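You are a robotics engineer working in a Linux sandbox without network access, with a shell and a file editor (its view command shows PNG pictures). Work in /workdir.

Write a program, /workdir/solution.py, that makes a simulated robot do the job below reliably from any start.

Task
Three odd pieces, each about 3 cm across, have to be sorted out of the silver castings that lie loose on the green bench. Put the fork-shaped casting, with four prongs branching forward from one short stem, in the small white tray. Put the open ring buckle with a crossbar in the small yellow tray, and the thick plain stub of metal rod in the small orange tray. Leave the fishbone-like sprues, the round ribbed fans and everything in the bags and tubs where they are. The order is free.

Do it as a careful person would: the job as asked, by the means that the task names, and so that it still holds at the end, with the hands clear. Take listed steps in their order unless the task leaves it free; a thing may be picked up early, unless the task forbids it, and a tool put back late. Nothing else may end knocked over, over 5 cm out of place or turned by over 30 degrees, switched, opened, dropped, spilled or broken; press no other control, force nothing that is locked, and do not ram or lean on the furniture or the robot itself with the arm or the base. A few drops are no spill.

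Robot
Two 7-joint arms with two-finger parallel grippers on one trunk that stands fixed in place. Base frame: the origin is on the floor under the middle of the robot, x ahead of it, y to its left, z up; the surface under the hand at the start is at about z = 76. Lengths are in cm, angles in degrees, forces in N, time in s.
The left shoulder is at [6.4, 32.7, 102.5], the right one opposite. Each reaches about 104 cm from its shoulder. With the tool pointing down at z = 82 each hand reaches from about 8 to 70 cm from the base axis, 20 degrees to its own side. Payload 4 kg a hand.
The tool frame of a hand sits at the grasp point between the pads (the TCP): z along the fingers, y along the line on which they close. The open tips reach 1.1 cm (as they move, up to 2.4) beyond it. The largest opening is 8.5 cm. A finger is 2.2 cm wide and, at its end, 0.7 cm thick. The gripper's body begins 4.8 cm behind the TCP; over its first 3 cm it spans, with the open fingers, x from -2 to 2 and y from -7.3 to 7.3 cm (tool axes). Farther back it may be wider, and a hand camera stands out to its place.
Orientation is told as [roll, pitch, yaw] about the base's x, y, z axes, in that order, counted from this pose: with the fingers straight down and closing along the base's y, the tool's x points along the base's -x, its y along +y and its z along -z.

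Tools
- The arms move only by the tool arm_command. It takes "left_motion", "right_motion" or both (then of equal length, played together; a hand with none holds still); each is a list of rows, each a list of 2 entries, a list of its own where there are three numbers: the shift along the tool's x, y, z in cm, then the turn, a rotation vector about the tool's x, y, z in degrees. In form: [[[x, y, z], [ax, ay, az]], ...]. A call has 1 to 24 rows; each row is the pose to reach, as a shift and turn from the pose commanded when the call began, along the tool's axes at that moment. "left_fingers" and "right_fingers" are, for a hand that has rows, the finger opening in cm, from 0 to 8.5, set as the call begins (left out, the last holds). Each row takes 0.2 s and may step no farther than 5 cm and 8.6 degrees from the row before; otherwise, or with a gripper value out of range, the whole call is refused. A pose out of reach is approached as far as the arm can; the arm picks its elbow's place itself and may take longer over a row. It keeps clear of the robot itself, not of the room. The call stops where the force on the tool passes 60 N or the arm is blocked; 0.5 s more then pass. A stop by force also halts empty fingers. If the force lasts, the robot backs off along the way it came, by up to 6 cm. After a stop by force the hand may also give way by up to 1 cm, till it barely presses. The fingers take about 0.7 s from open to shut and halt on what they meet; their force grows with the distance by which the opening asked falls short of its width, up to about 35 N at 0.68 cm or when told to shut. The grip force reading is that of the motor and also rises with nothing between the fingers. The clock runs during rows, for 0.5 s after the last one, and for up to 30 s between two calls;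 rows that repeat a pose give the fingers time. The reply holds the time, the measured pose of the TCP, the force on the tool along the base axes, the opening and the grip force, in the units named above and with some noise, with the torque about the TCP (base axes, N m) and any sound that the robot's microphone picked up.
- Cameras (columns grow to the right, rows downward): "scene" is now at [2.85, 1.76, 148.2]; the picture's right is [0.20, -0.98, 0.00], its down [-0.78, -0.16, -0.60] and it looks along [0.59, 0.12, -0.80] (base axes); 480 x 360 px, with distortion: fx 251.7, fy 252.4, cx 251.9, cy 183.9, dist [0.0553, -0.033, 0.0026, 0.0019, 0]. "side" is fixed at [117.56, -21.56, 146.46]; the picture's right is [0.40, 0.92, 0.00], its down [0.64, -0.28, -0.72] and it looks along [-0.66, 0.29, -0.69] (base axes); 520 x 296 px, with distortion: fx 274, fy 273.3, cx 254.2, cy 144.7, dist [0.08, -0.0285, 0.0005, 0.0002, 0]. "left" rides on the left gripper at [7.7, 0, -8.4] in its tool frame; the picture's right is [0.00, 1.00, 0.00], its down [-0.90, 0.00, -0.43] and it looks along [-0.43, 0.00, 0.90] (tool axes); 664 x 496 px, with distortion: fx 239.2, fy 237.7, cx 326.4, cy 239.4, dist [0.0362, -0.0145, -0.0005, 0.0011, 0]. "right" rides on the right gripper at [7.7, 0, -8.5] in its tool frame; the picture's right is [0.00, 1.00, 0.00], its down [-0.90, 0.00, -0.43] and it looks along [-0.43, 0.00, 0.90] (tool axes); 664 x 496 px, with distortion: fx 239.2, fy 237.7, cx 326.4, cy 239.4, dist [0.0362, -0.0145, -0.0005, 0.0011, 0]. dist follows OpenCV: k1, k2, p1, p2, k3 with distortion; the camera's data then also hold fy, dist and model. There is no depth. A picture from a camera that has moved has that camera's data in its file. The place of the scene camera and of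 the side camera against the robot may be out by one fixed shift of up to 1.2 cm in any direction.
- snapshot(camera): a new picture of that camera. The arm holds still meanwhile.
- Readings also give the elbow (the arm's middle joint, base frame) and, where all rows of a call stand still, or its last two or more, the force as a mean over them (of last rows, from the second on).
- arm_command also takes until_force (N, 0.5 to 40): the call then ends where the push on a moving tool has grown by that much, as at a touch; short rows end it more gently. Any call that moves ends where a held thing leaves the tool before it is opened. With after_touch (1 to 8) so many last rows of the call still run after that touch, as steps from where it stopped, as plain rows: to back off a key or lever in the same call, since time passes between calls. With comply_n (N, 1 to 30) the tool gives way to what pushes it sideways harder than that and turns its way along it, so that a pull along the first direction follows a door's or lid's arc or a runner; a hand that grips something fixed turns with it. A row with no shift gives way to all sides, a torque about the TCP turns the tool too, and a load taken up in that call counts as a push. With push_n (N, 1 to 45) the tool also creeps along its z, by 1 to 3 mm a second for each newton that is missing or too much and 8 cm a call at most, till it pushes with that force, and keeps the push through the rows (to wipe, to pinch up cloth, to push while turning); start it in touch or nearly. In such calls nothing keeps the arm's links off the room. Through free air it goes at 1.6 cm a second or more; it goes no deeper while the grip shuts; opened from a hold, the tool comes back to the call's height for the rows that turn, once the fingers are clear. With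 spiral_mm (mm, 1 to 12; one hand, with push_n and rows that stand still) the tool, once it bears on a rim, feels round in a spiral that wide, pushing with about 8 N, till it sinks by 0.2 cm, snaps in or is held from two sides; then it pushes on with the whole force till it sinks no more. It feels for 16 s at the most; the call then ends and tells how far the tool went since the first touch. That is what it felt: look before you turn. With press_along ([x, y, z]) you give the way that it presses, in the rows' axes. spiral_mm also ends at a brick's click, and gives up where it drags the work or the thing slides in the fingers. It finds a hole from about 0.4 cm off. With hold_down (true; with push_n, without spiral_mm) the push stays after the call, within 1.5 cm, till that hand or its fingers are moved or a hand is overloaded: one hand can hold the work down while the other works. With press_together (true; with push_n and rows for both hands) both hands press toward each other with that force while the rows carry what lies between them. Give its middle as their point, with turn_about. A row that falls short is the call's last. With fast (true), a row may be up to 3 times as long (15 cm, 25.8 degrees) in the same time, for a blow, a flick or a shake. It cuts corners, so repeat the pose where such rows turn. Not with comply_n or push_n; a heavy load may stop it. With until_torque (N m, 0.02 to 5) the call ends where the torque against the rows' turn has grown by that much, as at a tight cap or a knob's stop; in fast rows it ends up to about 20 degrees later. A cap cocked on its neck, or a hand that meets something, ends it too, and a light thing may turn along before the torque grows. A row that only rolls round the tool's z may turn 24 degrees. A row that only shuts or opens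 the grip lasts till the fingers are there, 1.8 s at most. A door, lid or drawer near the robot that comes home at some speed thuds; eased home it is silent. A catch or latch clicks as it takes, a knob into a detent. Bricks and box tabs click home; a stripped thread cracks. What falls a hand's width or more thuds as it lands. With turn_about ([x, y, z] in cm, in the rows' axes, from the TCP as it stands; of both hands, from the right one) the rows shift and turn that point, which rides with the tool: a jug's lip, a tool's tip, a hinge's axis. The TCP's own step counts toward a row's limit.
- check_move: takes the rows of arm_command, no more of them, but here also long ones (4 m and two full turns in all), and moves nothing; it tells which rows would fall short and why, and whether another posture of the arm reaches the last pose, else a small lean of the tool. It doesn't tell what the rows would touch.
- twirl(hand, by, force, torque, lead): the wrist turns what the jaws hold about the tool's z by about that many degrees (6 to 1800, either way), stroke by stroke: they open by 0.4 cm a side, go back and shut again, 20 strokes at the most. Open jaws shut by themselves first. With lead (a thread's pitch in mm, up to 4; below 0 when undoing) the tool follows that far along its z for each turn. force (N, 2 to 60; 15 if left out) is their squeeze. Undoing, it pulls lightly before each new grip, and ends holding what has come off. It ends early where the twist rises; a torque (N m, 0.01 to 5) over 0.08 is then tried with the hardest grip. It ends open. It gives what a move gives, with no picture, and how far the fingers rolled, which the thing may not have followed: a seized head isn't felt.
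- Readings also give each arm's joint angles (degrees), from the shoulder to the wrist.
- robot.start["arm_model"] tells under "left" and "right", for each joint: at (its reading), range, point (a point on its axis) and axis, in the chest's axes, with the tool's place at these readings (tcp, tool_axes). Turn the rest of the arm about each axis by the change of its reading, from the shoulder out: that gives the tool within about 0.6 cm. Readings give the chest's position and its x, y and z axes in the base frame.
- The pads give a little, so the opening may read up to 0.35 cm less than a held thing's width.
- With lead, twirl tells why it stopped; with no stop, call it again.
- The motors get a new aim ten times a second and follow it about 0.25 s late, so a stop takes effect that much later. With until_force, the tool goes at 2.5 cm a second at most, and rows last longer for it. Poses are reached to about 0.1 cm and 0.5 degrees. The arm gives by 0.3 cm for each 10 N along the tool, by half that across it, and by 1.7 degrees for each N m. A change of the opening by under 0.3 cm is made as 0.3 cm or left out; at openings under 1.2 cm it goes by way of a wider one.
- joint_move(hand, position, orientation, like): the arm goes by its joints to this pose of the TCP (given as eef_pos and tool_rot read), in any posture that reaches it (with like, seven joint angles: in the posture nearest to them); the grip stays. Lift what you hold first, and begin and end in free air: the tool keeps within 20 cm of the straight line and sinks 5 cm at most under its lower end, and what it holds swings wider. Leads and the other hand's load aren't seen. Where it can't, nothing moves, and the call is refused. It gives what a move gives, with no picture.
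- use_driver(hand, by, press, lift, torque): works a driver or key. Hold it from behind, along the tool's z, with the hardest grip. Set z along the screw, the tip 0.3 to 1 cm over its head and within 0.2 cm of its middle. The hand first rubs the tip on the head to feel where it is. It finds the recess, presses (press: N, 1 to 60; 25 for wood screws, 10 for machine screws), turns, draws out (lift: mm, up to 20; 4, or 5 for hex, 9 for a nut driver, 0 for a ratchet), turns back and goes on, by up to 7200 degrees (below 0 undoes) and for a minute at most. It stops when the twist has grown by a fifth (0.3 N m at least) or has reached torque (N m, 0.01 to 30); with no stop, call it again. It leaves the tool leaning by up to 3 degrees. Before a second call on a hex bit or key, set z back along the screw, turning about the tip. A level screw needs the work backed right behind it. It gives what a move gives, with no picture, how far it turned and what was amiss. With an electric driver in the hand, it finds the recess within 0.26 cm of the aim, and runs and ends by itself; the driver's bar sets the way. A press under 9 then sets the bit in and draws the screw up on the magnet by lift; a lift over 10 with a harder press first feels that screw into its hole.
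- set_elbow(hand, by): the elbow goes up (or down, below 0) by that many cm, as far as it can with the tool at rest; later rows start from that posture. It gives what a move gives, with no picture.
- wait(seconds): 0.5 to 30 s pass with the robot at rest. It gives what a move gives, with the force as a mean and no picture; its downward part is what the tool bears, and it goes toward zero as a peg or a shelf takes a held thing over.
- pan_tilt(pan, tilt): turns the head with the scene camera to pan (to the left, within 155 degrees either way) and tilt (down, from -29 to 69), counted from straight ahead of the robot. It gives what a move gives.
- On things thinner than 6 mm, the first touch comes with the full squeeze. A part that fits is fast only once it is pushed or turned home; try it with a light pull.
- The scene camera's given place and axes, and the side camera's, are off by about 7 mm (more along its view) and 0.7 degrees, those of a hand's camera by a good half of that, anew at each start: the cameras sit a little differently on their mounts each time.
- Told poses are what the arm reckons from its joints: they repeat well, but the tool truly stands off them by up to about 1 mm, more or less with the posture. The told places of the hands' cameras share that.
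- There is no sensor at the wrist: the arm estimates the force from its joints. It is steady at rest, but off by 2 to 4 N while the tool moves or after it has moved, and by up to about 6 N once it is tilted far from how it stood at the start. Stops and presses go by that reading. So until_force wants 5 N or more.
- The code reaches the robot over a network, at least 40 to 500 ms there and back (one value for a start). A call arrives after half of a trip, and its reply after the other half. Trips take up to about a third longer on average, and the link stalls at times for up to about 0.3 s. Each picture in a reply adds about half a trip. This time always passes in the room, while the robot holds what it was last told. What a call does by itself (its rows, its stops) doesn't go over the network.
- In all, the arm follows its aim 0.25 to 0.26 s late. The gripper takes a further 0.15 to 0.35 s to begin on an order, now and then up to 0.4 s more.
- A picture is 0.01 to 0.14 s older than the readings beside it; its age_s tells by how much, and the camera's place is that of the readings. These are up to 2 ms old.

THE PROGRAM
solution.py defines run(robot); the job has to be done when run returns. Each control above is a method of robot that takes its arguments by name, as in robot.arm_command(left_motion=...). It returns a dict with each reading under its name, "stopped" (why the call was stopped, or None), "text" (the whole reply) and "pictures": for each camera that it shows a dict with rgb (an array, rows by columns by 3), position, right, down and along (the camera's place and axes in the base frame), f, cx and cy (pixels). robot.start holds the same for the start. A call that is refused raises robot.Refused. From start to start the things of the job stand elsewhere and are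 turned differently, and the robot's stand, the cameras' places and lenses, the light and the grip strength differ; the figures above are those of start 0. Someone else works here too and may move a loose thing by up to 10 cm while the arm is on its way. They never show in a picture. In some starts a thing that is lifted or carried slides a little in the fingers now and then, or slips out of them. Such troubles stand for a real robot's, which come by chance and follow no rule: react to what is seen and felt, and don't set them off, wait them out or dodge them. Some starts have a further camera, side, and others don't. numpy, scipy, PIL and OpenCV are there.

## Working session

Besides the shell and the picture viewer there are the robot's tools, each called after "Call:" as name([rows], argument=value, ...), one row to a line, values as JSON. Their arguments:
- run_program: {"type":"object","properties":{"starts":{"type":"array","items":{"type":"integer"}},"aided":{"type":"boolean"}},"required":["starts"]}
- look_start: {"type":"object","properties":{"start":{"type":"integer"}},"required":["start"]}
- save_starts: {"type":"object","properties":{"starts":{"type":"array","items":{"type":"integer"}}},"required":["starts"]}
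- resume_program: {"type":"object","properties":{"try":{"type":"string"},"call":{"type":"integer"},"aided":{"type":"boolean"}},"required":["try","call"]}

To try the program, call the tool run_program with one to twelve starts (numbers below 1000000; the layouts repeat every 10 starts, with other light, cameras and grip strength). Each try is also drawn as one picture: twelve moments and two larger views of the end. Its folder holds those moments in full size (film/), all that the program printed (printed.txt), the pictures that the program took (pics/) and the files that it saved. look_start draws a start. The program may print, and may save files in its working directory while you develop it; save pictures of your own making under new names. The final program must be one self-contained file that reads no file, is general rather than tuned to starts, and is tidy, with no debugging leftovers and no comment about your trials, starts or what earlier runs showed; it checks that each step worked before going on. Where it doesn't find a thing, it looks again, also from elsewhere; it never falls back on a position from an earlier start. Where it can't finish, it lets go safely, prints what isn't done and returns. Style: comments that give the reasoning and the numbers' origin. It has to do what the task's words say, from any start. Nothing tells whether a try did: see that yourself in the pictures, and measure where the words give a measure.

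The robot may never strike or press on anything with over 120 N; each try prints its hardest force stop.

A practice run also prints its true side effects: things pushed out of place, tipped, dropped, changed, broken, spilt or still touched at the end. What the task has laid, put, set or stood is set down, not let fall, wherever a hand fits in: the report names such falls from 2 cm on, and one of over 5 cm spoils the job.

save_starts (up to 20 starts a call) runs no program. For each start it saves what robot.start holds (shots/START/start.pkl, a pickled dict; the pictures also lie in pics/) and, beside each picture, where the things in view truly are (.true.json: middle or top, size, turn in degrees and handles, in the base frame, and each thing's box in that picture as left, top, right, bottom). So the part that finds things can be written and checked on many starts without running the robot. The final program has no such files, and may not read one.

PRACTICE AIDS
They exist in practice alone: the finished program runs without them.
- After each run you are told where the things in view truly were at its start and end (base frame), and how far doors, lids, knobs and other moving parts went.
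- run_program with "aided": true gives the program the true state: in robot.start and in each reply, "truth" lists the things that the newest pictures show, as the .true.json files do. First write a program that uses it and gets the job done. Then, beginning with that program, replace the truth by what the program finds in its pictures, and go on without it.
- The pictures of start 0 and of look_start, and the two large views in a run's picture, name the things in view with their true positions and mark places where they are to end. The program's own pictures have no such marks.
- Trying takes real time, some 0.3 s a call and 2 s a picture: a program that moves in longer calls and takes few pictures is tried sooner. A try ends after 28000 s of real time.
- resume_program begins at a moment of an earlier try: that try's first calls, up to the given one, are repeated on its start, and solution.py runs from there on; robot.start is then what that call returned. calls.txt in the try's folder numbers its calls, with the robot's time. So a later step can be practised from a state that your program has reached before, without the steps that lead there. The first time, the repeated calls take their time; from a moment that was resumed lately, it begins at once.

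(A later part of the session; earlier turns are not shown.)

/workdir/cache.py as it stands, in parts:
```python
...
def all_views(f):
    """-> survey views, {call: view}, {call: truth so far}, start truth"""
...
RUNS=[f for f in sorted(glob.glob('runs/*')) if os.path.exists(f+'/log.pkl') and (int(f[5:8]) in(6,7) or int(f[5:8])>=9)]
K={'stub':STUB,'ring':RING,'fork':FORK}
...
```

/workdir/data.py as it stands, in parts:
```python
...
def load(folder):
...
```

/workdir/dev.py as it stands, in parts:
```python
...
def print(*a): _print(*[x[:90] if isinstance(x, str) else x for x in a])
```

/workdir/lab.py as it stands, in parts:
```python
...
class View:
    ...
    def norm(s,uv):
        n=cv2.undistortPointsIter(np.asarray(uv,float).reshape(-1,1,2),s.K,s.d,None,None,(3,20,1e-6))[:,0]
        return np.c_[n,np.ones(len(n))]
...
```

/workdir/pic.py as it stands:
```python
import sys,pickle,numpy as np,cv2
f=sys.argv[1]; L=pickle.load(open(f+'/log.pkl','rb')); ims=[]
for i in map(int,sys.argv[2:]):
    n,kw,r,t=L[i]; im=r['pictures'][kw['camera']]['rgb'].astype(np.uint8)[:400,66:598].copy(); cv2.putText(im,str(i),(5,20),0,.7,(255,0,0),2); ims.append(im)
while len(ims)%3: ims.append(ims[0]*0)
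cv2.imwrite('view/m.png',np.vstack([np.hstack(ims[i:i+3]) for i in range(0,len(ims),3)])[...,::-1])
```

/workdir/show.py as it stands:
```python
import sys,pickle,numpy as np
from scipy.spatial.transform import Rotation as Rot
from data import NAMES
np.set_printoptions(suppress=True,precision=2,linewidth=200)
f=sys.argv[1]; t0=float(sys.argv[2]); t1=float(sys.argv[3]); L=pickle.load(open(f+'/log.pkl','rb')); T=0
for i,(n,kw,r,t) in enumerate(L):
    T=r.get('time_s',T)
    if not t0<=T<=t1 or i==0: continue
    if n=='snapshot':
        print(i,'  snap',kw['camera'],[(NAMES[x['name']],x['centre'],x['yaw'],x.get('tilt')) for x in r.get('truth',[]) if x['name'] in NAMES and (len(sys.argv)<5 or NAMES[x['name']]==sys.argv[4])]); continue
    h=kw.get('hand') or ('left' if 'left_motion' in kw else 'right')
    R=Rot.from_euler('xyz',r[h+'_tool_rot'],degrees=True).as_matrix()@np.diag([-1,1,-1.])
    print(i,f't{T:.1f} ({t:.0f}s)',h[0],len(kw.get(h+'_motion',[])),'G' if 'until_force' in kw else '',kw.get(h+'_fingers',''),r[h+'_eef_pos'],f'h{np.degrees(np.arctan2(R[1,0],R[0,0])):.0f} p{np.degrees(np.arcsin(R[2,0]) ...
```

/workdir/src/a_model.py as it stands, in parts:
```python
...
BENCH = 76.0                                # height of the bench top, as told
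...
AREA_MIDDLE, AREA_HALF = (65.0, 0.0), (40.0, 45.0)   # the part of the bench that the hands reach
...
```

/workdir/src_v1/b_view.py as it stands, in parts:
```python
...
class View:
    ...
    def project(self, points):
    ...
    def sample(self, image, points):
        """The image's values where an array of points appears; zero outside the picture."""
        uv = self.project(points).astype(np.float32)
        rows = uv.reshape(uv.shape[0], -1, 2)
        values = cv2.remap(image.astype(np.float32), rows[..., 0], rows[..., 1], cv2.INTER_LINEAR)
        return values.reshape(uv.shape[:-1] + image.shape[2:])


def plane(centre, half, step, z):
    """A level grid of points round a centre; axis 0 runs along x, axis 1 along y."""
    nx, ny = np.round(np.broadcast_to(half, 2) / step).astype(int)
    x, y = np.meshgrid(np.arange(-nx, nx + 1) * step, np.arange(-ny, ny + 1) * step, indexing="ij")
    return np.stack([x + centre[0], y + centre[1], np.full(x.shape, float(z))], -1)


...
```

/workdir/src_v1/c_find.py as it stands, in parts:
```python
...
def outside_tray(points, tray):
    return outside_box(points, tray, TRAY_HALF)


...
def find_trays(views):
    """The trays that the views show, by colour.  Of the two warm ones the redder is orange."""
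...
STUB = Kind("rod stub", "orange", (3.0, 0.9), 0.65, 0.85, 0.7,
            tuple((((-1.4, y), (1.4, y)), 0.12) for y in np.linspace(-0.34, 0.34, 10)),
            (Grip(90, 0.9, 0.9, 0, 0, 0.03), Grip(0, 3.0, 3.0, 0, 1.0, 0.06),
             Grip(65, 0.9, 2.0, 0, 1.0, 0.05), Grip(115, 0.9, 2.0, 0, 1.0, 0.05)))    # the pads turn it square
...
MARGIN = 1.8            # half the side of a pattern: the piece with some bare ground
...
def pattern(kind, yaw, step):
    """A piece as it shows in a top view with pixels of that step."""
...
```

```bash
cd /workdir && python show.py runs/012_start55 115 170 ; python show.py runs/012_start55 240 275 fork
```

```text
49 t115.4 (2s) r 3 G  [67.3, -3.67, 78.49] h-92 p12 F [1.1, 0.2, 1.4] w 1.73 0.1 
50 t116.8 (2s) r 1  0.20000000000000007 [67.25, -3.77, 78.49] h-92 p12 F [0.9, 1.2, 1.3] w 0.88 22.0 
51 t117.8 (1s) r 2   [67.25, -3.77, 78.49] h-92 p12 F [0.8, 1.1, 1.7] w 0.88 22.7 
52 t119.5 (3s) r 6   [67.25, -3.02, 82.52] h-92 p12 F [0.9, 1.3, -0.6] w 0.88 21.8 
53 t124.7 (7s) r 9   [71.82, -14.43, 82.38] h-62 p12 F [0.9, -0.4, 0.1] w 0.88 22.2 
54 t125.9 (2s) r 1  1.7000000000000002 [71.8, -14.43, 82.46] h-62 p12 F [1.1, -1.1, 1.1] w 1.73 0.0 
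55 t126.7 (1s) r 1  1.73 [71.8, -14.43, 82.44] h-62 p12 F [1.1, -1.0, 1.3] w 1.73 0.1 
56 t128.4 (2s) r 6   [70.41, -11.72, 97.0] h-62 p12 F [1.3, -0.5, -0.1] w 1.73 0.1 
57 t131.2 (3s) r 11   [66.75, -21.97, 97.13] h16 p25 F [0.1, 1.8, -0.3] w 1.73 0.0 
58   snap right [('fork', [67.7, 4.9, 76.2], -7.0, 0), ('stub', [71.7, -14.6, 77.6], -59.0, 93), ('ring', [69.7, -9.0, 76.2], 16.0, 180)]
59 t133.2 (2s) r 3   [63.41, -10.78, 96.84] h16 p25 F [0.3, 0.3, -1.3] w 1.73 0.1 
60   snap right [('fork', [67.7, 4.9, 76.2], -7.0, 0), ('stub', [71.7, -14.6, 77.6], -59.0, 93), ('ring', [69.7, -9.0, 76.2], 16.0, 180)]
61 t139.1 (5s) r 12   [34.05, -45.81, 106.12] h45 p-0 F [0.7, 0.7, -1.1] w 1.73 0.2 
62 t142.5 (3s) l 14   [65.27, 4.67, 96.92] h-96 p-4 F [1.7, 0.0, 0.4] w 8.53 0.0 
63 t143.7 (2s) l 1  4.5 [65.28, 4.66, 97.01] h-96 p-4 F [0.7, -0.1, 0.4] w 4.52 0.0 
64 t145.3 (1s) l 5   [67.61, 4.51, 82.89] h-96 p-4 F [2.5, -0.3, 0.4] w 4.52 0.1 
65   snap left [('fork', [67.7, 4.9, 76.2], -7.0, 0), ('stub', [71.7, -14.6, 77.6], -59.0, 93), ('ring', [69.7, -9.0, 76.2], 16.0, 180)]
66 t146.8 (1s) l 1  3.4000000000000004 [67.56, 4.5, 82.84] h-96 p-4 F [1.3, -0.3, -0.1] w 3.43 0.0 
67 t149.2 (19s) l 6 G  [67.68, 4.96, 78.95] h-96 p-4 F [1.0, 0.0, 0.5] w 3.43 0.1 
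68 t150.3 (12s) l 3 G  [67.65, 5.05, 78.44] h-96 p-4 F [0.6, 1.2, 5.3] w 3.43 0.1 
69 t151.8 (17s) l 1  2.2 [67.68, 4.99, 78.52] h-96 p-4 F [2.5, -0.8, 3.3] w 2.48 16.0 
70 t152.9 (5s) l 2   [67.68, 4.99, 78.52] h-96 p-4 F [2.5, -0.4, 3.7] w 2.48 16.7 
71 t154.6 (23s) l 6   [67.59, 4.82, 82.06] h-96 p-4 F [1.1, 0.2, -0.5] w 2.48 16.9 
72 t158.3 (5s) l 6   [61.41, 5.24, 82.56] h-104 p-14 F [1.5, 0.7, 0.1] w 2.24 0.2 row 4 (left hand): the held thing left the tool; 
73 t159.3 (2s) l 1  3.4000000000000004 [61.42, 5.25, 82.53] h-104 p-14 F [2.0, 1.0, -0.7] w 3.43 0.1 
74 t161.1 (2s) l 6   [60.47, 1.71, 97.03] h-104 p-14 F [1.8, -0.2, -0.1] w 3.43 0.1 
75 t164.2 (3s) l 12   [52.52, 2.97, 97.05] h-27 p25 F [1.1, 0.8, 0.0] w 3.43 0.1 
76   snap left [('fork', [63.5, 5.3, 76.2], -11.0, 0), ('stub', [71.7, -14.6, 77.6], -59.0, 93), ('ring', [69.7, -9.0, 76.2], 16.0, 180)]
77 t165.7 (2s) l 4   [57.85, 13.74, 96.97] h-27 p25 F [0.6, 0.4, -0.4] w 3.43 0.0 
78   snap left [('fork', [63.5, 5.3, 76.2], -11.0, 0), ('stub', [71.7, -14.6, 77.6], -59.0, 93), ('ring', [69.7, -9.0, 76.2], 16.0, 180)]
117 t240.4 (4s) l 9   [45.94, 43.97, 102.23] h-60 p25 F [0.2, 0.8, -0.3] w 8.47 0.1 
118   snap left [('fork', [63.5, 5.3, 76.2], -11.0, 0)]
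119 t242.7 (2s) l 8   [76.04, 48.01, 96.85] h-45 p38 F [1.2, 0.8, 1.4] w 8.47 0.0 
120   snap left [('fork', [63.5, 5.3, 76.2], -11.0, 0)]
121 t246.4 (4s) l 10   [68.07, 10.01, 96.92] h0 p25 F [1.0, 0.8, 0.1] w 8.47 0.1 
122   snap left [('fork', [63.5, 5.3, 76.2], -11.0, 0)]
123 t262.2 (13s) l 15   [65.42, 6.6, 96.94] h-49 p9 F [0.8, 1.1, 0.7] w 8.47 0.0 
124 t263.0 (2s) l 1  8.47 [65.44, 6.61, 96.98] h-49 p9 F [0.8, 1.1, 0.7] w 8.47 0.0 
125 t264.5 (2s) l 4   [56.63, 4.04, 97.03] h-23 p25 F [1.4, 0.5, -0.9] w 8.47 0.1 
126   snap left [('fork', [63.5, 5.3, 76.2], -11.0, 0)]
127 t265.8 (1s) l 3   [61.57, 14.91, 97.0] h-24 p25 F [0.7, 1.1, 0.2] w 8.47 0.0 
128   snap left [('fork', [63.5, 5.3, 76.2], -11.0, 0)]
129 t270.0 (4s) l 11   [33.94, 45.95, 106.03] h-45 p0 F [1.7, 0.3, -1.5] w 8.47 0.0 
```

```bash
cd /workdir && python - <<'P'
import pickle
L=pickle.load(open('runs/012_start55/log.pkl','rb'))
for i in (62,121,123):
    print(i,L[i][2]['text'][:1500]); print(L[i][1].get('left_motion')[-1])
P
python pic.py runs/012_start55 58 60 76 78 126 128
```

```text
62 time_s: 142.5
left_eef_pos: [65.27, 4.67, 96.92]
left_tool_rot: [0.5, -4.1, 84.1]
left_force: [1.7, 0.0, 0.4]
left_wrist_torque: [-0.1, 0.28, 0.15]
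left_grip_width: 8.53
left_grasp_force: 0.0
left_joint angles: [33.5, 57.7, 28.3, 28.9, -19.9, 97.6, 76.2]
left_elbow: [36.08, 13.8, 124.69]
right_eef_pos: [34.03, -45.82, 106.12]
right_tool_rot: [-0.1, -0.1, -135.0]
right_force: [0.4, 0.8, 0.2]
right_wrist_torque: [-0.2, 0.11, -0.05]
right_grip_width: 1.73
right_grasp_force: 0.1
right_joint angles: [-41.6, 1.1, -17.2, 102.8, 0.4, 76.4, 69.4]
right_elbow: [6.08, -33.77, 144.59]
left joints allow a turn about the tool's z of: [100.0, -260.0]
chest position: [-0.01, 0.01, 102.48]
chest axes: [[1.0, 0.0, 0.0], [0.0, 1.0, 0.0], [0.0, 0.0, 1.0]]
head pan, tilt: [-1.4, 45.9]
[[51.327992241441535, 6.985776793284609, 9.02855409390383], [1.5834706864883208, -4.112500503642729, 50.386854241735016]]
121 time_s: 246.4
left_eef_pos: [68.07, 10.01, 96.92]
left_tool_rot: [0.0, 25.2, -179.9]
left_force: [1.0, 0.8, 0.1]
left_wrist_torque: [-0.05, 0.35, -0.11]
left_grip_width: 8.47
left_grasp_force: 0.1
left_joint angles: [175.4, -45.6, 125.5, 76.9, 58.9, 61.0, -58.7]
left_elbow: [35.69, 33.9, 132.3]
right_eef_pos: [34.02, -46.01, 105.85]
right_tool_rot: [0.0, 0.2, -135.0]
right_force: [0.7, 0.1, -0.6]
right_wrist_torque: [-0.07, 0.18, 0.08]
right_grip_width: 8.53
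right_grasp_force: 0.0
right_joint angles: [-43.3, 1.1, -18.1, 103.3, 0.1, 75.6, 70.1]
right_elbow: [6.0, -33.79, 144.6]
left joints allow a turn about the tool's z of: [240.0, -110.0]
chest position: [-0.01, 0.01, 102.48]
chest axes: [[1.0, 0.0, 0.0], [0.0, 1.0, 0.0], [0.0, 0.0, 1.0]]
head pan, tilt: [-1.4, 45.9]
[[16.791559432837516, 32.59136632372199, 12.85576030293217], [23.511174522217313, -11.88487905975428, -38.37918620872543]]
123 time_s: 262.2
left_eef_pos: [65.42, 6.6, 96.94]
left_tool_rot: [-0.2, 9.0, 130.8]
left_force: [0.8, 1.1, 0.7]
left_wrist_torque: [-0.34, 0.29, -0.14]
left_grip_width: 8.47
left_grasp_force: 0.0
left_joint angles: [175.4, -65.3, 92.7, 55.9, 68.6, 92.5, -3.7]
left_elbow: [43.88, 34.91, 120.71]
left hand out of reach, approached as far as the arm can: row 8 (row 8: joint 1 at its end (1 is at the shoulder); short by 0.4 cm and 5.0 degrees)
right_eef_pos: [34.02, -46.01, 105.86]
right_tool_rot: [0.0, 0.2, -135.0]
right_force: [0.8, 0.4, -0.1]
right_wrist_torque: [-0.17, 0.25, 0.11]
right_grip_width: 8.53
right_grasp_force: 0.0
right_joint angles: [-43.3, 1.1, -18.1, 103.3, 0.1, 75.6, 70.1]
right_elbow: [6.0, -33.79, 144.6]
left joints allow a turn about the tool's z of: [180.0, -170.0]
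chest position: [-0.01, 0.01, 102.48]
chest axes: [[1.0, 0.0, 0.0], [0.0, 1.0, 0.0], [0.0, 0.0, 1.0]]
head pan, tilt: [-1.4, 45.9]
[[-4.651664499904427, 7.043184103483385, -2.277321848138584], [-15.281152510435874, -24.02353866946184, 101.0419122763017]]
```

View /workdir/view/m.png

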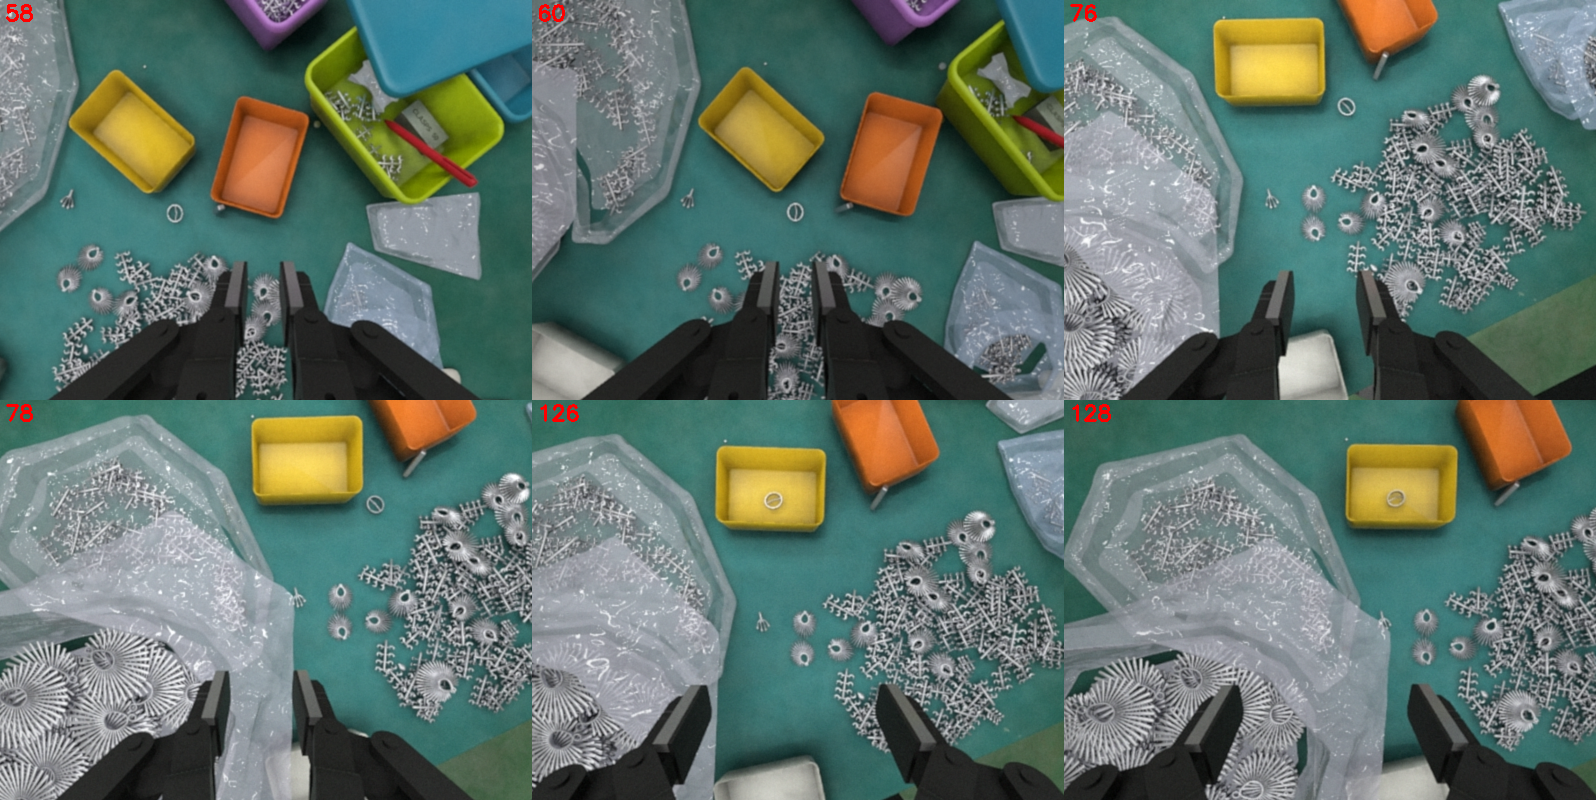

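```bash
cd /workdir && python pic.py runs/012_start51 77 79 141 143 153 155; python - <<'P'
import pickle,glob
for f in sorted(glob.glob('runs/01[02]*')):
    L=pickle.load(open(f+'/log.pkl','rb')); out=[]
    for h in ('left','right'):
        J=[r[h+'_joint angles'] for n,kw,r,t in L[1:] if h+'_motion' in kw]
        import numpy as np; J=np.array(J)
        out.append(f"{h} j1 {J[:,0].min():.0f}..{J[:,0].max():.0f} j2 {J[:,1].min():.0f}..{J[:,1].max():.0f} j3 {J[:,2].min():.0f}..{J[:,2].max():.0f} j7 {J[:,6].min():.0f}..{J[:,6].max():.0f}")
    print(f,out, sum('out of reach' in r.get('text','') for n,kw,r,t in L))
print({k:v for k,v in L[0][2]['arm_model']['left'].items()})
P
```

```text
runs/010_start31 ['left j1 -21..175 j2 -69..76 j3 -23..125 j7 -96..109', 'right j1 -44..75 j2 0..69 j3 -32..29 j7 -64..70'] 0
runs/010_start32 ['left j1 -21..176 j2 -61..73 j3 -18..140 j7 -59..110', 'right j1 -57..66 j2 0..72 j3 -36..16 j7 -124..71'] 0
runs/010_start34 ['left j1 -21..175 j2 -70..51 j3 -22..126 j7 -58..109', 'right j1 -50..64 j2 1..78 j3 -39..14 j7 -79..70'] 0
runs/010_start35 ['left j1 -25..175 j2 -66..66 j3 -27..125 j7 -68..117', 'right j1 -68..66 j2 1..74 j3 -44..12 j7 -124..70'] 0
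runs/010_start36 ['left j1 -25..176 j2 -68..58 j3 -28..124 j7 -60..140', 'right j1 -56..70 j2 1..76 j3 -41..22 j7 -67..95'] 0
runs/010_start39 ['left j1 -21..175 j2 -66..77 j3 -23..125 j7 -59..109', 'right j1 -65..70 j2 0..74 j3 -42..22 j7 -73..70'] 0
runs/010_start40 ['left j1 -23..175 j2 -67..76 j3 -30..126 j7 -58..130', 'right j1 -56..70 j2 1..52 j3 -35..22 j7 -68..70'] 0
runs/010_start43 ['left j1 -23..176 j2 -67..74 j3 -23..125 j7 -68..117', 'right j1 -59..70 j2 1..74 j3 -37..22 j7 -74..70'] 0
runs/010_start47 ['left j1 -26..176 j2 -68..73 j3 -28..126 j7 -58..106', 'right j1 -55..70 j2 1..75 j3 -38..22 j7 -65..78'] 0
runs/010_start48 ['left j1 -26..175 j2 -70..77 j3 -29..125 j7 -59..107', 'right j1 -83..64 j2 1..80 j3 -60..14 j7 -70..70'] 0
runs/012_start50 ['left j1 -21..175 j2 -67..75 j3 -22..126 j7 -58..108', 'right j1 -59..70 j2 1..74 j3 -38..22 j7 -71..70'] 0
runs/012_start51 ['left j1 -24..175 j2 -71..75 j3 -20..125 j7 -95..116', 'right j1 -77..65 j2 0..74 j3 -54..15 j7 -116..70'] 0
runs/012_start52 ['left j1 -22..175 j2 -68..76 j3 -24..126 j7 -59..109', 'right j1 -49..71 j2 1..71 j3 -33..22 j7 -65..91'] 0
runs/012_start53 ['left j1 -19..175 j2 -63..77 j3 -19..125 j7 -58..110', 'right j1 -57..65 j2 1..74 j3 -33..14 j7 -68..70'] 0
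runs/012_start55 ['left j1 -22..175 j2 -68..68 j3 -23..126 j7 -68..118', 'right j1 -68..70 j2 0..73 j3 -44..24 j7 -122..70'] 1
runs/012_start56 ['left j1 -24..91 j2 -46..62 j3 -27..76 j7 -90..111', 'right j1 -48..65 j2 0..74 j3 -38..15 j7 -79..93'] 0
runs/012_start58 ['left j1 -26..176 j2 -68..76 j3 -31..126 j7 -59..106', 'right j1 -65..64 j2 1..79 j3 -62..13 j7 -71..71'] 0
runs/012_start59 ['left j1 -21..175 j2 -70..73 j3 -23..125 j7 -59..109', 'right j1 -63..70 j2 1..78 j3 -38..22 j7 -69..70'] 0
{'at': [-10.88, 32.14, -48.95, 80.23, 24.16, 78.45, 141.54], 'range': [[-175.0, 175.0], [-126.0, 126.0], [-175.0, 175.0], [2.0, 145.0], [-175.0, 175.0], [-117.0, 117.0], [-175.0, 175.0]], 'point': [[6.0, 33.0, -12.84], [5.9, 33.53, 0.0], [16.77, 36.27, 17.81], [27.44, 37.89, 35.88], [43.11, 24.71, 31.96], [51.23, 18.24, 29.83], [51.21, 18.22, 13.09]], 'axis': [[0.0, 0.0, -1.0], [-0.1888, 0.982, 0.0], [0.5225, 0.1005, 0.8467], [0.503, 0.7655, -0.4012], [0.7672, -0.6093, -0.2006], [0.6219, 0.7831, -0.0003], [-0.0005, 0.0, -1.0]], 'slides': [False, False, False, False, False, False, False], 'tcp': [51.2, 18.22, -1.12], 'tool_axes': [[-1.0, -0.0001, 0.0005], [-0.0001, 1.0, 0.0], [-0.0005, 0.0, -1.0]]}
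```

View /workdir/view/m.png

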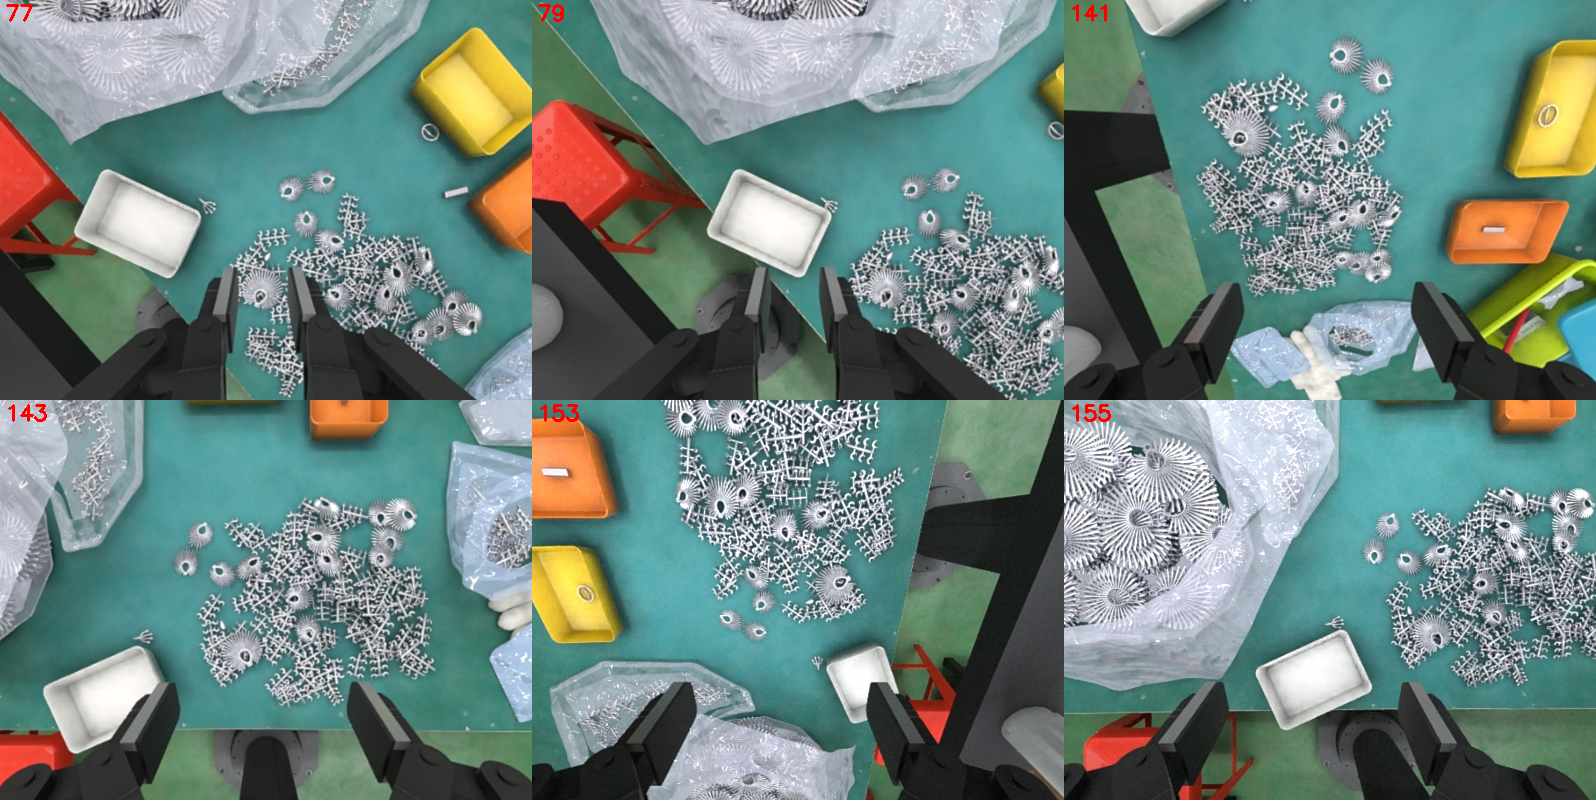

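```bash
cd /workdir && cat t23.py t24.py t25.py data.py; nproc; free -g | head -2
```

```text
exec(open('cache.py').read())
from multiprocessing import Pool
def one(f):
    cv2.setNumThreads(1)
    S,V,TT,T=all_views(f); out=[]; trays=find_trays(S)
    for vi,v in enumerate(S):
        sil=v.rgb.min(axis=2); ls=np.log(sil+4.)
        for n,k in K.items():
            for sc,p,c,b in matches(v,sil,k,AREA_MIDDLE,AREA_HALF):
                g,d=plane(p,MARGIN,.04,BENCH+k.top),pattern(k,int(p[2])%360,.04); cl=v.sample(v.clear,g)>.99; t=v.sample(ls,g)
                c2=t[cl&(d>170)].mean()-t[cl&(d<.1)].mean()
                alone=b>.3 or any(outside_tray(p,tr)<-.8 for tr in trays.values())
                out.append((f,vi,n,np.linalg.norm(p[:2]-T[n][:2])<.8,sc,c,c2,b,alone,*p))
    return out
with Pool(2) as P: R=sum(P.map(one,RUNS),[])
pickle.dump(R,open('t23.pkl','wb'))
exec(open('cache.py').read())
from multiprocessing import Pool
def one(f):
    cv2.setNumThreads(1)
    S,V,TT,T=all_views(f); out=[]; trays=find_trays(S)
    for i,v in list(V.items())[10:]:
        sil=v.rgb.min(axis=2)
        for n,k in K.items():
            if n not in TT[i]: continue
            p=TT[i][n]
            if p[2]>76.7: continue
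            where=next((c for c,t in trays.items() if outside_tray(p,t)<0),'bench')
            if np.linalg.norm(v.position-p[:3])>45: continue
            m=[(a,c,d,np.linalg.norm(b[:2]-p[:2])) for a,b,c,d in matches(v,-1.*sil if where=='white' else sil,k,p,1.0)]
            out.append((f,i,n,where,np.linalg.norm(v.position-p[:3]),*(max(m) if m else (0,0,0,0))))
    return out
with Pool(2) as P: R=sum(P.map(one,[r for r in RUNS if '006' not in r]),[])
for n in K:
    for w in ('bench','white','yellow','orange'):
        for lo,hi in((0,22),(22,45)):
            t=np.array([r[5:] for r in R if r[2]==n and r[3]==w and lo<r[4]<hi]).reshape(-1,4)
            ok=t[t[:,0]>0]
            if len(ok): print(n,w,lo,len(t),len(ok),'score',np.percentile(ok[:,0],[0,10,50,90]),'ratio',np.percentile(ok[:,1],[0,10,50,90,100]),'err',np.percentile(ok[:,3],[50,90]))
exec(open('cache.py').read())
ims=[]
for f,idx,p in (('runs/010_start35',(74,76),(57.5,4)),('runs/010_start43',(74,76),(57.8,7.6))):
    S,V,TT,T=all_views(f); later=[i for i in V if i>idx[1]][:10]
    row=[]
    for i in (idx[0],later[2],later[9]):
        v=V[i]; g=plane(p,(12,12),.055,BENCH+.3); im=v.sample(v.rgb,g).astype(np.uint8)[::-1,::-1].copy(); cv2.circle(im,(218,218),40,(255,0,0),1); row.append(im)
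    ims.append(np.hstack(row))
    for i in list(idx)+later:
        v=V[i]; print(f[-2:],i,[(round(float(a),2),b,round(float(c),2),round(float(d),2)) for a,b,c,d in matches(v,v.rgb.min(axis=2),FORK,np.array(p),1.0)])
cv2.imwrite('view/m.png',np.vstack(ims)[...,::-1])
import pickle,glob,numpy as np
NAMES={'four-prong sprue':'fork','ring buckle':'ring','runner stub':'stub'}
def truth_of(tl,T=None):
    T={} if T is None else T
    for t in tl:
        if t['name'] in NAMES: T[NAMES[t['name']]]=np.r_[t['centre'],t['yaw'],t.get('tilt',0)]
        if t['name']=='sorting tray':
            c=t['centre']; k='white' if c[0]<60 else ('orange' if abs(t['yaw'])<1e-6 else 'yellow')
            T[k]=np.r_[c,t['yaw']]
    return T
def load(folder):
    L=pickle.load(open(folder+'/log.pkl','rb')); out=[]; T={}; last=L[0][2]
    for h in('left','right'): out.append((h,last['pictures'][h],last))
    truth_of(last.get('truth',[]),T)
    for n,kw,r,t in L[1:]:
        if n=='snapshot':
            h=kw['camera']; out.append((h,r['pictures'][h],last)); truth_of(r.get('truth',[]),T)
        elif 'time_s' in r: last=r
    return out,T,L
def survey_views(f,G,n=None):
    CAL=pickle.load(open('cal.pkl','rb'))
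    P,T,L=load(f); V=[G['View'](*p) for p in P][:n or (11 if '006' in f else 9)]
    if '004' in f: T=truth_of(L[0][2]['truth'])
    for h in ('left','right'):
        W=[v for v in V if v.hand==h]; c=G['bench_colour'](W)
        for v in W: v.adopt(CAL[f][h],c)
    return V,T
SETS=[f'runs/006_start{s}' for s in range(20,30)]+['runs/004_start0','runs/004_start3']
2
               total        used        free      shared  buff/cache   available
Mem:               3           0           2           0           1           3
```

```bash
cd /workdir && cat > t30.py <<'P'
"""cut top-view patches round true pieces and false candidates, for score experiments"""
exec(open('cache.py').read())
from multiprocessing import Pool
import zlib
def patch(v,k,p):
    g=plane(p,2.8,.05,BENCH+k.top)
    return v.sample(v.rgb,g).round().astype(np.uint8),v.sample(v.clear,g)>.99,v.sample(v.bare,g)>.5
def one(f):
    cv2.setNumThreads(1)
    S,V,TT,T=all_views(f); out=[]; trays=find_trays(S)
    L=pickle.load(open(f+'/log.pkl','rb'))
    for j,(i,v) in enumerate(V.items()):
        tr={**trays,**{c:np.r_[TT[i][c][:2],TT[i][c][3]] for c in trays if c in TT[i]}}
        for n,k in K.items():
            if n not in TT[i]: continue
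            p=TT[i][n]
            if p[2]>76.9: continue
            d=np.linalg.norm(v.position-p[:3])
            if d>42: continue
            uv=v.project(p[:3])
            if not(10<uv[0]<654 and 10<uv[1]<486) or not v.clear[int(uv[1]),int(uv[0])]: continue
            edge={c:float(outside_tray(p,t)) for c,t in tr.items()}
            where=next((c for c in tr if edge[c]<0),'bench')
            out.append(dict(f=f,i=i,j=j,n=n,where=where,edge=min(edge.values()),d=d,p=p,moved=np.linalg.norm(p[:2]-T[n][:2])>1,patch=patch(v,k,p)))
    return out
with Pool(2) as P: R=sum(P.map(one,[r for r in RUNS if int(r[5:8])>=9]),[])
pickle.dump(R,open('t30.pkl','wb')); print(len(R))
P
time python t30.py; ls -la t30.pkl
```

```text
1406
-rw-r--r-- 1 agent agent 90161849 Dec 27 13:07 t30.pkl
real	1m21.239s
user	2m31.535s
sys	0m3.945s
```

```bash
cd /workdir && cat > t31.py <<'P'
exec(open('cache.py').read())
R=pickle.load(open('t30.pkl','rb'))
def disc(w,step): return cv2.getStructuringElement(cv2.MORPH_ELLIPSE,(int(round(w/step/2))*2+1,)*2)
@functools.lru_cache(None)
def tm(k,yaw,step,ring):
    d=pattern(k,yaw%360,step)
    m=np.ones_like(d) if ring is None else cv2.dilate((d>60).astype(np.uint8),disc(2*ring,step)).astype(np.float32)
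    t=(d-d[m>0].mean())*m
    return t/np.linalg.norm(t),m
def score(r,hat,ring):
    k=K[r['n']]; rgb,clear,bare=r['patch']; top=rgb.min(axis=2).astype(np.float32)
    if r['where']=='white': top=-top
    if clear.sum()<100: return 0
    top[~clear]=np.percentile(top[clear],30)
    if hat: top=cv2.morphologyEx(top,cv2.MORPH_TOPHAT,disc((0.9 if k is STUB else 0.3)+hat,.05))
    top=top[8:-8,8:-8]
    best=0; y0=int(r['p'][3])
    for yaw in [y0+a+b for a in (0,180) for b in range(-9,10,3)]:
        t,m=tm(k,yaw,.05,ring)
        num=cv2.matchTemplate(top,t,cv2.TM_CCORR); s1=cv2.matchTemplate(top,m,cv2.TM_CCORR); s2=cv2.matchTemplate(top*top,m,cv2.TM_CCORR)
        best=max(best,(num/np.sqrt(np.maximum(s2-s1**2/m.sum(),1))).max())
    return best
VAR=[(0,None),(.6,None),(1.0,None),(0,.3),(0,.45),(.6,.3),(.6,.45),(1.0,.45)]
from multiprocessing import Pool
def one(r):
    cv2.setNumThreads(1); return [score(r,*v) for v in VAR]
if __name__=='__main__':
    with Pool(2) as P: S=np.array(P.map(one,R))
    pickle.dump(S,open('t31.pkl','wb'))
    print(VAR)
    for n in K:
        cats={'free':lambda r:r['where']=='bench' and r['edge']>2.5 and not r['moved'],'moved':lambda r:r['where']=='bench' and r['edge']>2.5 and r['moved'] and r['f'][-2:] not in('35','43'),
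          'wall':lambda r:r['where']=='bench' and r['edge']<=2.5,'fan':lambda r:r['f'][-2:] in('35','43') and r['moved'] and r['where']=='bench' and n=='fork','tray':lambda r:r['where']!='bench',
          '51':lambda r:r['f'][-2:]=='51' and r['moved'] and n=='fork'}
        for c,fn in cats.items():
            s=S[[r['n']==n and fn(r) for r in R]]
            if len(s): print(f'{n:5}{c:6}{len(s):4}','p25',np.percentile(s,25,axis=0),'p50',np.percentile(s,50,axis=0),'p80',np.percentile(s,80,axis=0))
P
time python t31.py
```

```text
[(0, None), (0.6, None), (1.0, None), (0, 0.3), (0, 0.45), (0.6, 0.3), (0.6, 0.45), (1.0, 0.45)]
stub free   150 p25 [0.97 0.98 0.98 0.97 0.97 0.97 0.97 0.97] p50 [0.98 0.98 0.98 0.97 0.98 0.98 0.98 0.98] p80 [0.98 0.99 0.99 0.98 0.98 0.98 0.98 0.98]
stub moved   13 p25 [0.98 0.98 0.98 0.97 0.98 0.97 0.98 0.98] p50 [0.98 0.99 0.99 0.98 0.98 0.98 0.98 0.98] p80 [0.99 0.99 0.99 0.99 0.99 0.99 0.99 0.99]
stub wall    35 p25 [0.94 0.98 0.98 0.97 0.97 0.97 0.97 0.97] p50 [0.96 0.98 0.98 0.97 0.97 0.97 0.98 0.98] p80 [0.97 0.98 0.98 0.98 0.98 0.98 0.98 0.98]
stub tray   265 p25 [0.95 0.97 0.97 0.95 0.95 0.95 0.96 0.96] p50 [0.96 0.98 0.98 0.96 0.96 0.96 0.97 0.97] p80 [0.97 0.98 0.98 0.97 0.97 0.97 0.98 0.98]
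ring free   168 p25 [0.91 0.92 0.92 0.9  0.9  0.9  0.91 0.91] p50 [0.93 0.94 0.94 0.92 0.93 0.93 0.93 0.93] p80 [0.95 0.96 0.96 0.95 0.95 0.95 0.95 0.95]
ring moved   27 p25 [0.93 0.94 0.94 0.92 0.92 0.93 0.93 0.93] p50 [0.94 0.95 0.95 0.94 0.94 0.94 0.95 0.95] p80 [0.95 0.96 0.96 0.94 0.95 0.95 0.95 0.95]
ring wall   125 p25 [0.74 0.83 0.83 0.72 0.74 0.79 0.81 0.81] p50 [0.81 0.89 0.89 0.82 0.82 0.87 0.88 0.88] p80 [0.92 0.94 0.94 0.92 0.92 0.93 0.94 0.94]
ring tray   204 p25 [0.85 0.91 0.9  0.86 0.86 0.88 0.89 0.89] p50 [0.88 0.92 0.92 0.89 0.89 0.9  0.91 0.9 ] p80 [0.91 0.94 0.94 0.92 0.92 0.93 0.93 0.93]
fork free   239 p25 [0.87 0.89 0.89 0.84 0.86 0.84 0.86 0.87] p50 [0.9  0.92 0.92 0.87 0.89 0.89 0.9  0.9 ] p80 [0.93 0.94 0.94 0.91 0.92 0.92 0.93 0.92]
fork moved   33 p25 [0.88 0.88 0.88 0.83 0.85 0.83 0.85 0.85] p50 [0.9  0.91 0.91 0.87 0.89 0.87 0.89 0.88] p80 [0.91 0.93 0.93 0.89 0.9  0.91 0.92 0.92]
fork wall    19 p25 [0.43 0.8  0.77 0.81 0.83 0.85 0.87 0.85] p50 [0.59 0.87 0.86 0.87 0.88 0.9  0.91 0.91] p80 [0.8  0.91 0.9  0.9  0.9  0.91 0.92 0.92]
fork fan     44 p25 [0.45 0.52 0.46 0.67 0.64 0.73 0.7  0.65] p50 [0.49 0.56 0.51 0.71 0.68 0.76 0.75 0.72] p80 [0.53 0.63 0.55 0.79 0.77 0.86 0.86 0.83]
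fork tray    84 p25 [0.59 0.58 0.6  0.43 0.51 0.44 0.5  0.5 ] p50 [0.62 0.64 0.65 0.48 0.55 0.49 0.56 0.55] p80 [0.68 0.69 0.69 0.54 0.61 0.56 0.62 0.61]
fork 51      14 p25 [0.43 0.78 0.76 0.8  0.75 0.85 0.87 0.85] p50 [0.54 0.87 0.86 0.86 0.86 0.89 0.9  0.9 ] p80 [0.69 0.88 0.88 0.89 0.89 0.91 0.92 0.92]
real	2m56.024s
user	5m42.868s
sys	0m0.644s
```

```bash
cd /workdir && cat > t32.py <<'P'
exec(open('t31.py').read().split('def score')[0])
def feat(r,mode):
    k=K[r['n']]; rgb,clear,bare=r['patch']; top=rgb.min(axis=2)
    top[~clear]=np.percentile(top[clear],30)
    if mode[0]=='hat':
        top=top.astype(np.float32)
        if r['where']=='white': top=-top
        return cv2.morphologyEx(top,cv2.MORPH_TOPHAT,disc(mode[1],.05))
    if mode[0]=='abs':
        return np.abs(top.astype(np.float32)-cv2.medianBlur(top,int(mode[1]/.1)*2+1))
    if mode[0]=='absb':
        return cv2.GaussianBlur(np.abs(top.astype(np.float32)-cv2.medianBlur(top,int(mode[1]/.1)*2+1)),(0,0),1)
    if mode[0]=='sq':
        return cv2.GaussianBlur(np.abs(top.astype(np.float32)-cv2.medianBlur(top,int(mode[1]/.1)*2+1)),(0,0),1)**.6
def score(r,mode,ring):
    k=K[r['n']]; top=feat(r,mode)[8:-8,8:-8]
    best=0; y0=int(r['p'][3])
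    for yaw in [y0+a+b for a in (0,180) for b in range(-9,10,3)]:
        t,m=tm(k,yaw,.05,ring)
        num=cv2.matchTemplate(top,t,cv2.TM_CCORR); s1=cv2.matchTemplate(top,m,cv2.TM_CCORR); s2=cv2.matchTemplate(top*top,m,cv2.TM_CCORR)
        best=max(best,(num/np.sqrt(np.maximum(s2-s1**2/m.sum(),1))).max())
    return best
VAR=[(('hat',.9),None),(('hat',.9),.45),(('abs',1.5),None),(('abs',1.5),.45),(('abs',2.4),None),(('abs',2.4),.45),(('sq',2.4),None),(('sq',2.4),.45)]
R=[r for r in R if r['n']=='fork' and (r['where']=='white' or r['moved'] or r['edge']<2.5 or r['i']%5==0)]
exec('from multiprocessing'+open('t31.py').read().split('from multiprocessing')[1].replace('t31.pkl','t32.pkl'))
W=[r for r in R if r['where']=='white']; ims=[cv2.resize(r['patch'][0][16:-16,16:-16],None,fx=1.6,fy=1.6) for r in W[::2][:40]]
cv2.imwrite('view/m.png',np.vstack([np.hstack(ims[i:i+10]) for i in range(0,40,10)])[...,::-1])
P
time python t32.py
```

```text
[(('hat', 0.9), None), (('hat', 0.9), 0.45), (('abs', 1.5), None), (('abs', 1.5), 0.45), (('abs', 2.4), None), (('abs', 2.4), 0.45), (('sq', 2.4), None), (('sq', 2.4), 0.45)]
fork free    46 p25 [0.88 0.85 0.82 0.78 0.85 0.82 0.83 0.81] p50 [0.92 0.9  0.86 0.83 0.9  0.88 0.88 0.86] p80 [0.94 0.93 0.9  0.88 0.93 0.92 0.91 0.91]
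fork moved   33 p25 [0.88 0.85 0.83 0.79 0.87 0.84 0.83 0.8 ] p50 [0.91 0.89 0.86 0.82 0.9  0.88 0.86 0.85] p80 [0.93 0.92 0.89 0.87 0.92 0.9  0.89 0.88]
fork wall    19 p25 [0.8  0.87 0.65 0.66 0.63 0.74 0.59 0.71] p50 [0.87 0.91 0.76 0.81 0.74 0.84 0.68 0.8 ] p80 [0.91 0.92 0.83 0.84 0.84 0.89 0.81 0.88]
fork fan     44 p25 [0.52 0.7  0.36 0.6  0.42 0.66 0.42 0.66] p50 [0.56 0.75 0.42 0.69 0.48 0.73 0.47 0.72] p80 [0.63 0.86 0.52 0.74 0.53 0.79 0.54 0.8 ]
fork tray    84 p25 [0.58 0.5  0.58 0.49 0.58 0.5  0.59 0.52] p50 [0.64 0.56 0.61 0.53 0.63 0.55 0.64 0.57] p80 [0.69 0.62 0.68 0.61 0.69 0.62 0.69 0.64]
fork 51      14 p25 [0.78 0.87 0.64 0.66 0.62 0.69 0.58 0.67] p50 [0.87 0.9  0.7  0.8  0.72 0.82 0.65 0.79] p80 [0.88 0.92 0.79 0.83 0.77 0.86 0.72 0.82]
real	0m31.657s
user	0m57.060s
sys	0m0.435s
```

View /workdir/view/m.png

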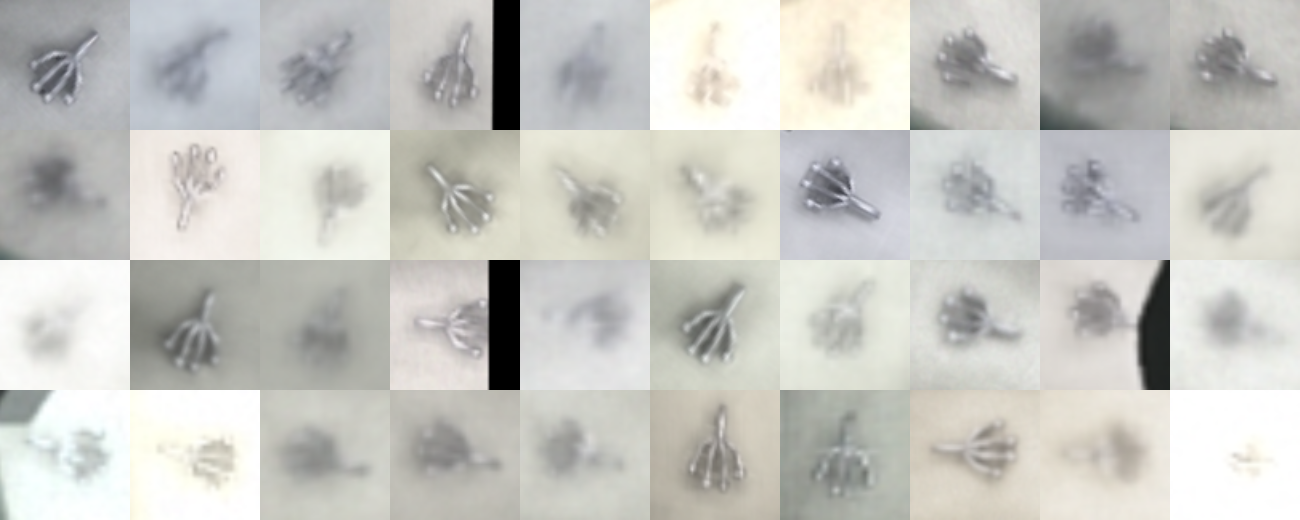

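```bash
cd /workdir && cat > t33.py <<'P'
exec(open('t31.py').read().split('def score')[0])
def score(r,hat,sig,sigp):
    k=K[r['n']]; rgb,clear,bare=r['patch']; top=-rgb.min(axis=2).astype(np.float32)
    top[~clear]=np.percentile(top[clear],30)
    if sig: top=cv2.GaussianBlur(top,(0,0),sig/.05)
    if hat: top=cv2.morphologyEx(top,cv2.MORPH_TOPHAT,disc(hat,.05))
    top=top[8:-8,8:-8]
    best=0; y0=int(r['p'][3])
    for yaw in [y0+a+b for a in (0,180) for b in range(-9,10,3)]:
        best=max(best,cv2.matchTemplate(top,cv2.GaussianBlur(pattern(k,yaw%360,.05),(0,0),sigp/.05),cv2.TM_CCOEFF_NORMED).max())
    return best
R=[r for r in R if r['where']=='white']
for v in [(0,0,.01),(0,0,.2),(0,.2,.2),(2.4,0,.2),(2.4,.2,.2),(1.5,.15,.15),(1.5,0,.2),(2.4,.15,.15),(2.4,.1,.2),(2.4,.25,.25)]:
    print(v,np.percentile([score(r,*v) for r in R],[0,5,10,25,50,80]))
P
time python t33.py
cat > t34.py <<'P'
"""false positives of the score variants in the first surveys"""
exec(open('cache.py').read())
from multiprocessing import Pool
def disc(w,step): return cv2.getStructuringElement(cv2.MORPH_ELLIPSE,(int(round(w/step/2))*2+1,)*2)
@functools.lru_cache(None)
def tm(k,yaw,step,ring):
    d=pattern(k,yaw%360,step)
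    m=np.ones_like(d) if ring is None else cv2.dilate((d>60).astype(np.uint8),disc(2*ring,step)).astype(np.float32)
    t=(d-d[m>0].mean())*m
    return t/np.linalg.norm(t),m
def pk(view,image,kind,centre,half,step,yaws,count,ring):
    grid = plane(centre, np.add(half, MARGIN), step, BENCH + kind.top)
    top, clear = view.sample(image, grid), view.sample(view.clear, grid) > 0.99
    if clear.sum() * step ** 2 < 4: return []
    top[~clear] = np.percentile(top[clear], 30)
    top=cv2.morphologyEx(top,cv2.MORPH_TOPHAT,disc(1.5 if kind is STUB else .9,step))
    sc=[]
    for yaw in yaws:
        t,m=tm(kind,yaw,step,ring)
        if ring is None: sc.append(cv2.matchTemplate(top,t,cv2.TM_CCOEFF_NORMED)); continue
        num=cv2.matchTemplate(top,t,cv2.TM_CCORR); s1=cv2.matchTemplate(top,m,cv2.TM_CCORR); s2=cv2.matchTemplate(top*top,m,cv2.TM_CCORR)
        sc.append(num/np.sqrt(np.maximum(s2-s1**2/m.sum(),25*m.sum())))
    scores=np.array(sc); border = round(MARGIN / step)
    places, best, found = grid[border:-border, border:-border, :2], scores.max(axis=0), []
    best[~clear[border:-border, border:-border]] = 0
    for _ in range(count):
        i, j = np.unravel_index(best.argmax(), best.shape)
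        found.append((best[i, j], *places[i, j], yaws[scores[:, i, j].argmax()]))
        best[np.abs(places - places[i, j]).max(axis=-1) < 2] = 0
    return found
def one(f):
    cv2.setNumThreads(1)
    S,V,TT,T=all_views(f); out=[]; trays=find_trays(S)
    for vi,view in enumerate(S):
        image=view.rgb.min(axis=2)
        for n,kind in K.items():
          for ring in (None,.4):
            for coarse,x,y,yaw in pk(view,image,kind,AREA_MIDDLE,AREA_HALF,.15,range(0,360 if n=='fork' else 180,15),5,ring):
                if coarse<.45: continue
                for score,x,y,yaw in pk(view,image,kind,(x,y),.24,.04,range(yaw-12,yaw+13,3),1,ring):
                    grid, drawn = plane((x, y), MARGIN, 0.04, BENCH + kind.top), pattern(kind, yaw % 360, 0.04)
                    clear, top = view.sample(view.clear, grid) > 0.99, view.sample(image, grid)
                    metal, ground = clear & (drawn > 170), clear & (drawn < 0.1)
                    near=ground&(tm(kind,yaw,.04,.4)[1]>0)
                    if metal.sum() > 0.6 * (drawn > 170).sum() and near.any():
                        b=view.sample(view.bare, grid)
                        out.append(dict(f=f,vi=vi,n=n,ring=ring,true=np.linalg.norm(T[n][:2]-(x,y))<.8,coarse=coarse,score=score,p=np.array([x,y,yaw]),
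                          c=top[metal].mean()/(np.median(top[ground])+1e-3),bare=b[ground].mean(),nbare=b[near].mean(),tray=any(outside_tray(np.array([x,y]),t)<-.8 for t in trays.values()),
                          im=cv2.resize(view.sample(view.rgb,plane((x,y),3,.05,BENCH+kind.top)).astype(np.uint8),(100,100))))
    return out
runs=[r for r in RUNS if int(r[5:8]) in(10,12)]
with Pool(2) as P: R=sum(P.map(one,runs),[])
pickle.dump(R,open('t34.pkl','wb'))
P
time python t34.py
```

```text
(0, 0, 0.01) [0.37 0.48 0.52 0.59 0.62 0.68]
(0, 0, 0.2) [0.5  0.61 0.66 0.75 0.82 0.88]
(0, 0.2, 0.2) [0.53 0.64 0.7  0.8  0.86 0.9 ]
(2.4, 0, 0.2) [0.67 0.75 0.77 0.82 0.86 0.89]
(2.4, 0.2, 0.2) [0.76 0.8  0.82 0.87 0.9  0.92]
(1.5, 0.15, 0.15) [0.67 0.69 0.7  0.74 0.76 0.81]
(1.5, 0, 0.2) [0.65 0.73 0.76 0.78 0.81 0.85]
(2.4, 0.15, 0.15) [0.7  0.75 0.78 0.82 0.86 0.89]
(2.4, 0.1, 0.2) [0.73 0.77 0.79 0.84 0.89 0.91]
(2.4, 0.25, 0.25) [0.79 0.82 0.85 0.91 0.93 0.94]
real	0m11.016s
user	0m11.078s
sys	0m0.121s

real	5m22.785s
user	10m12.496s
sys	0m5.831s
```

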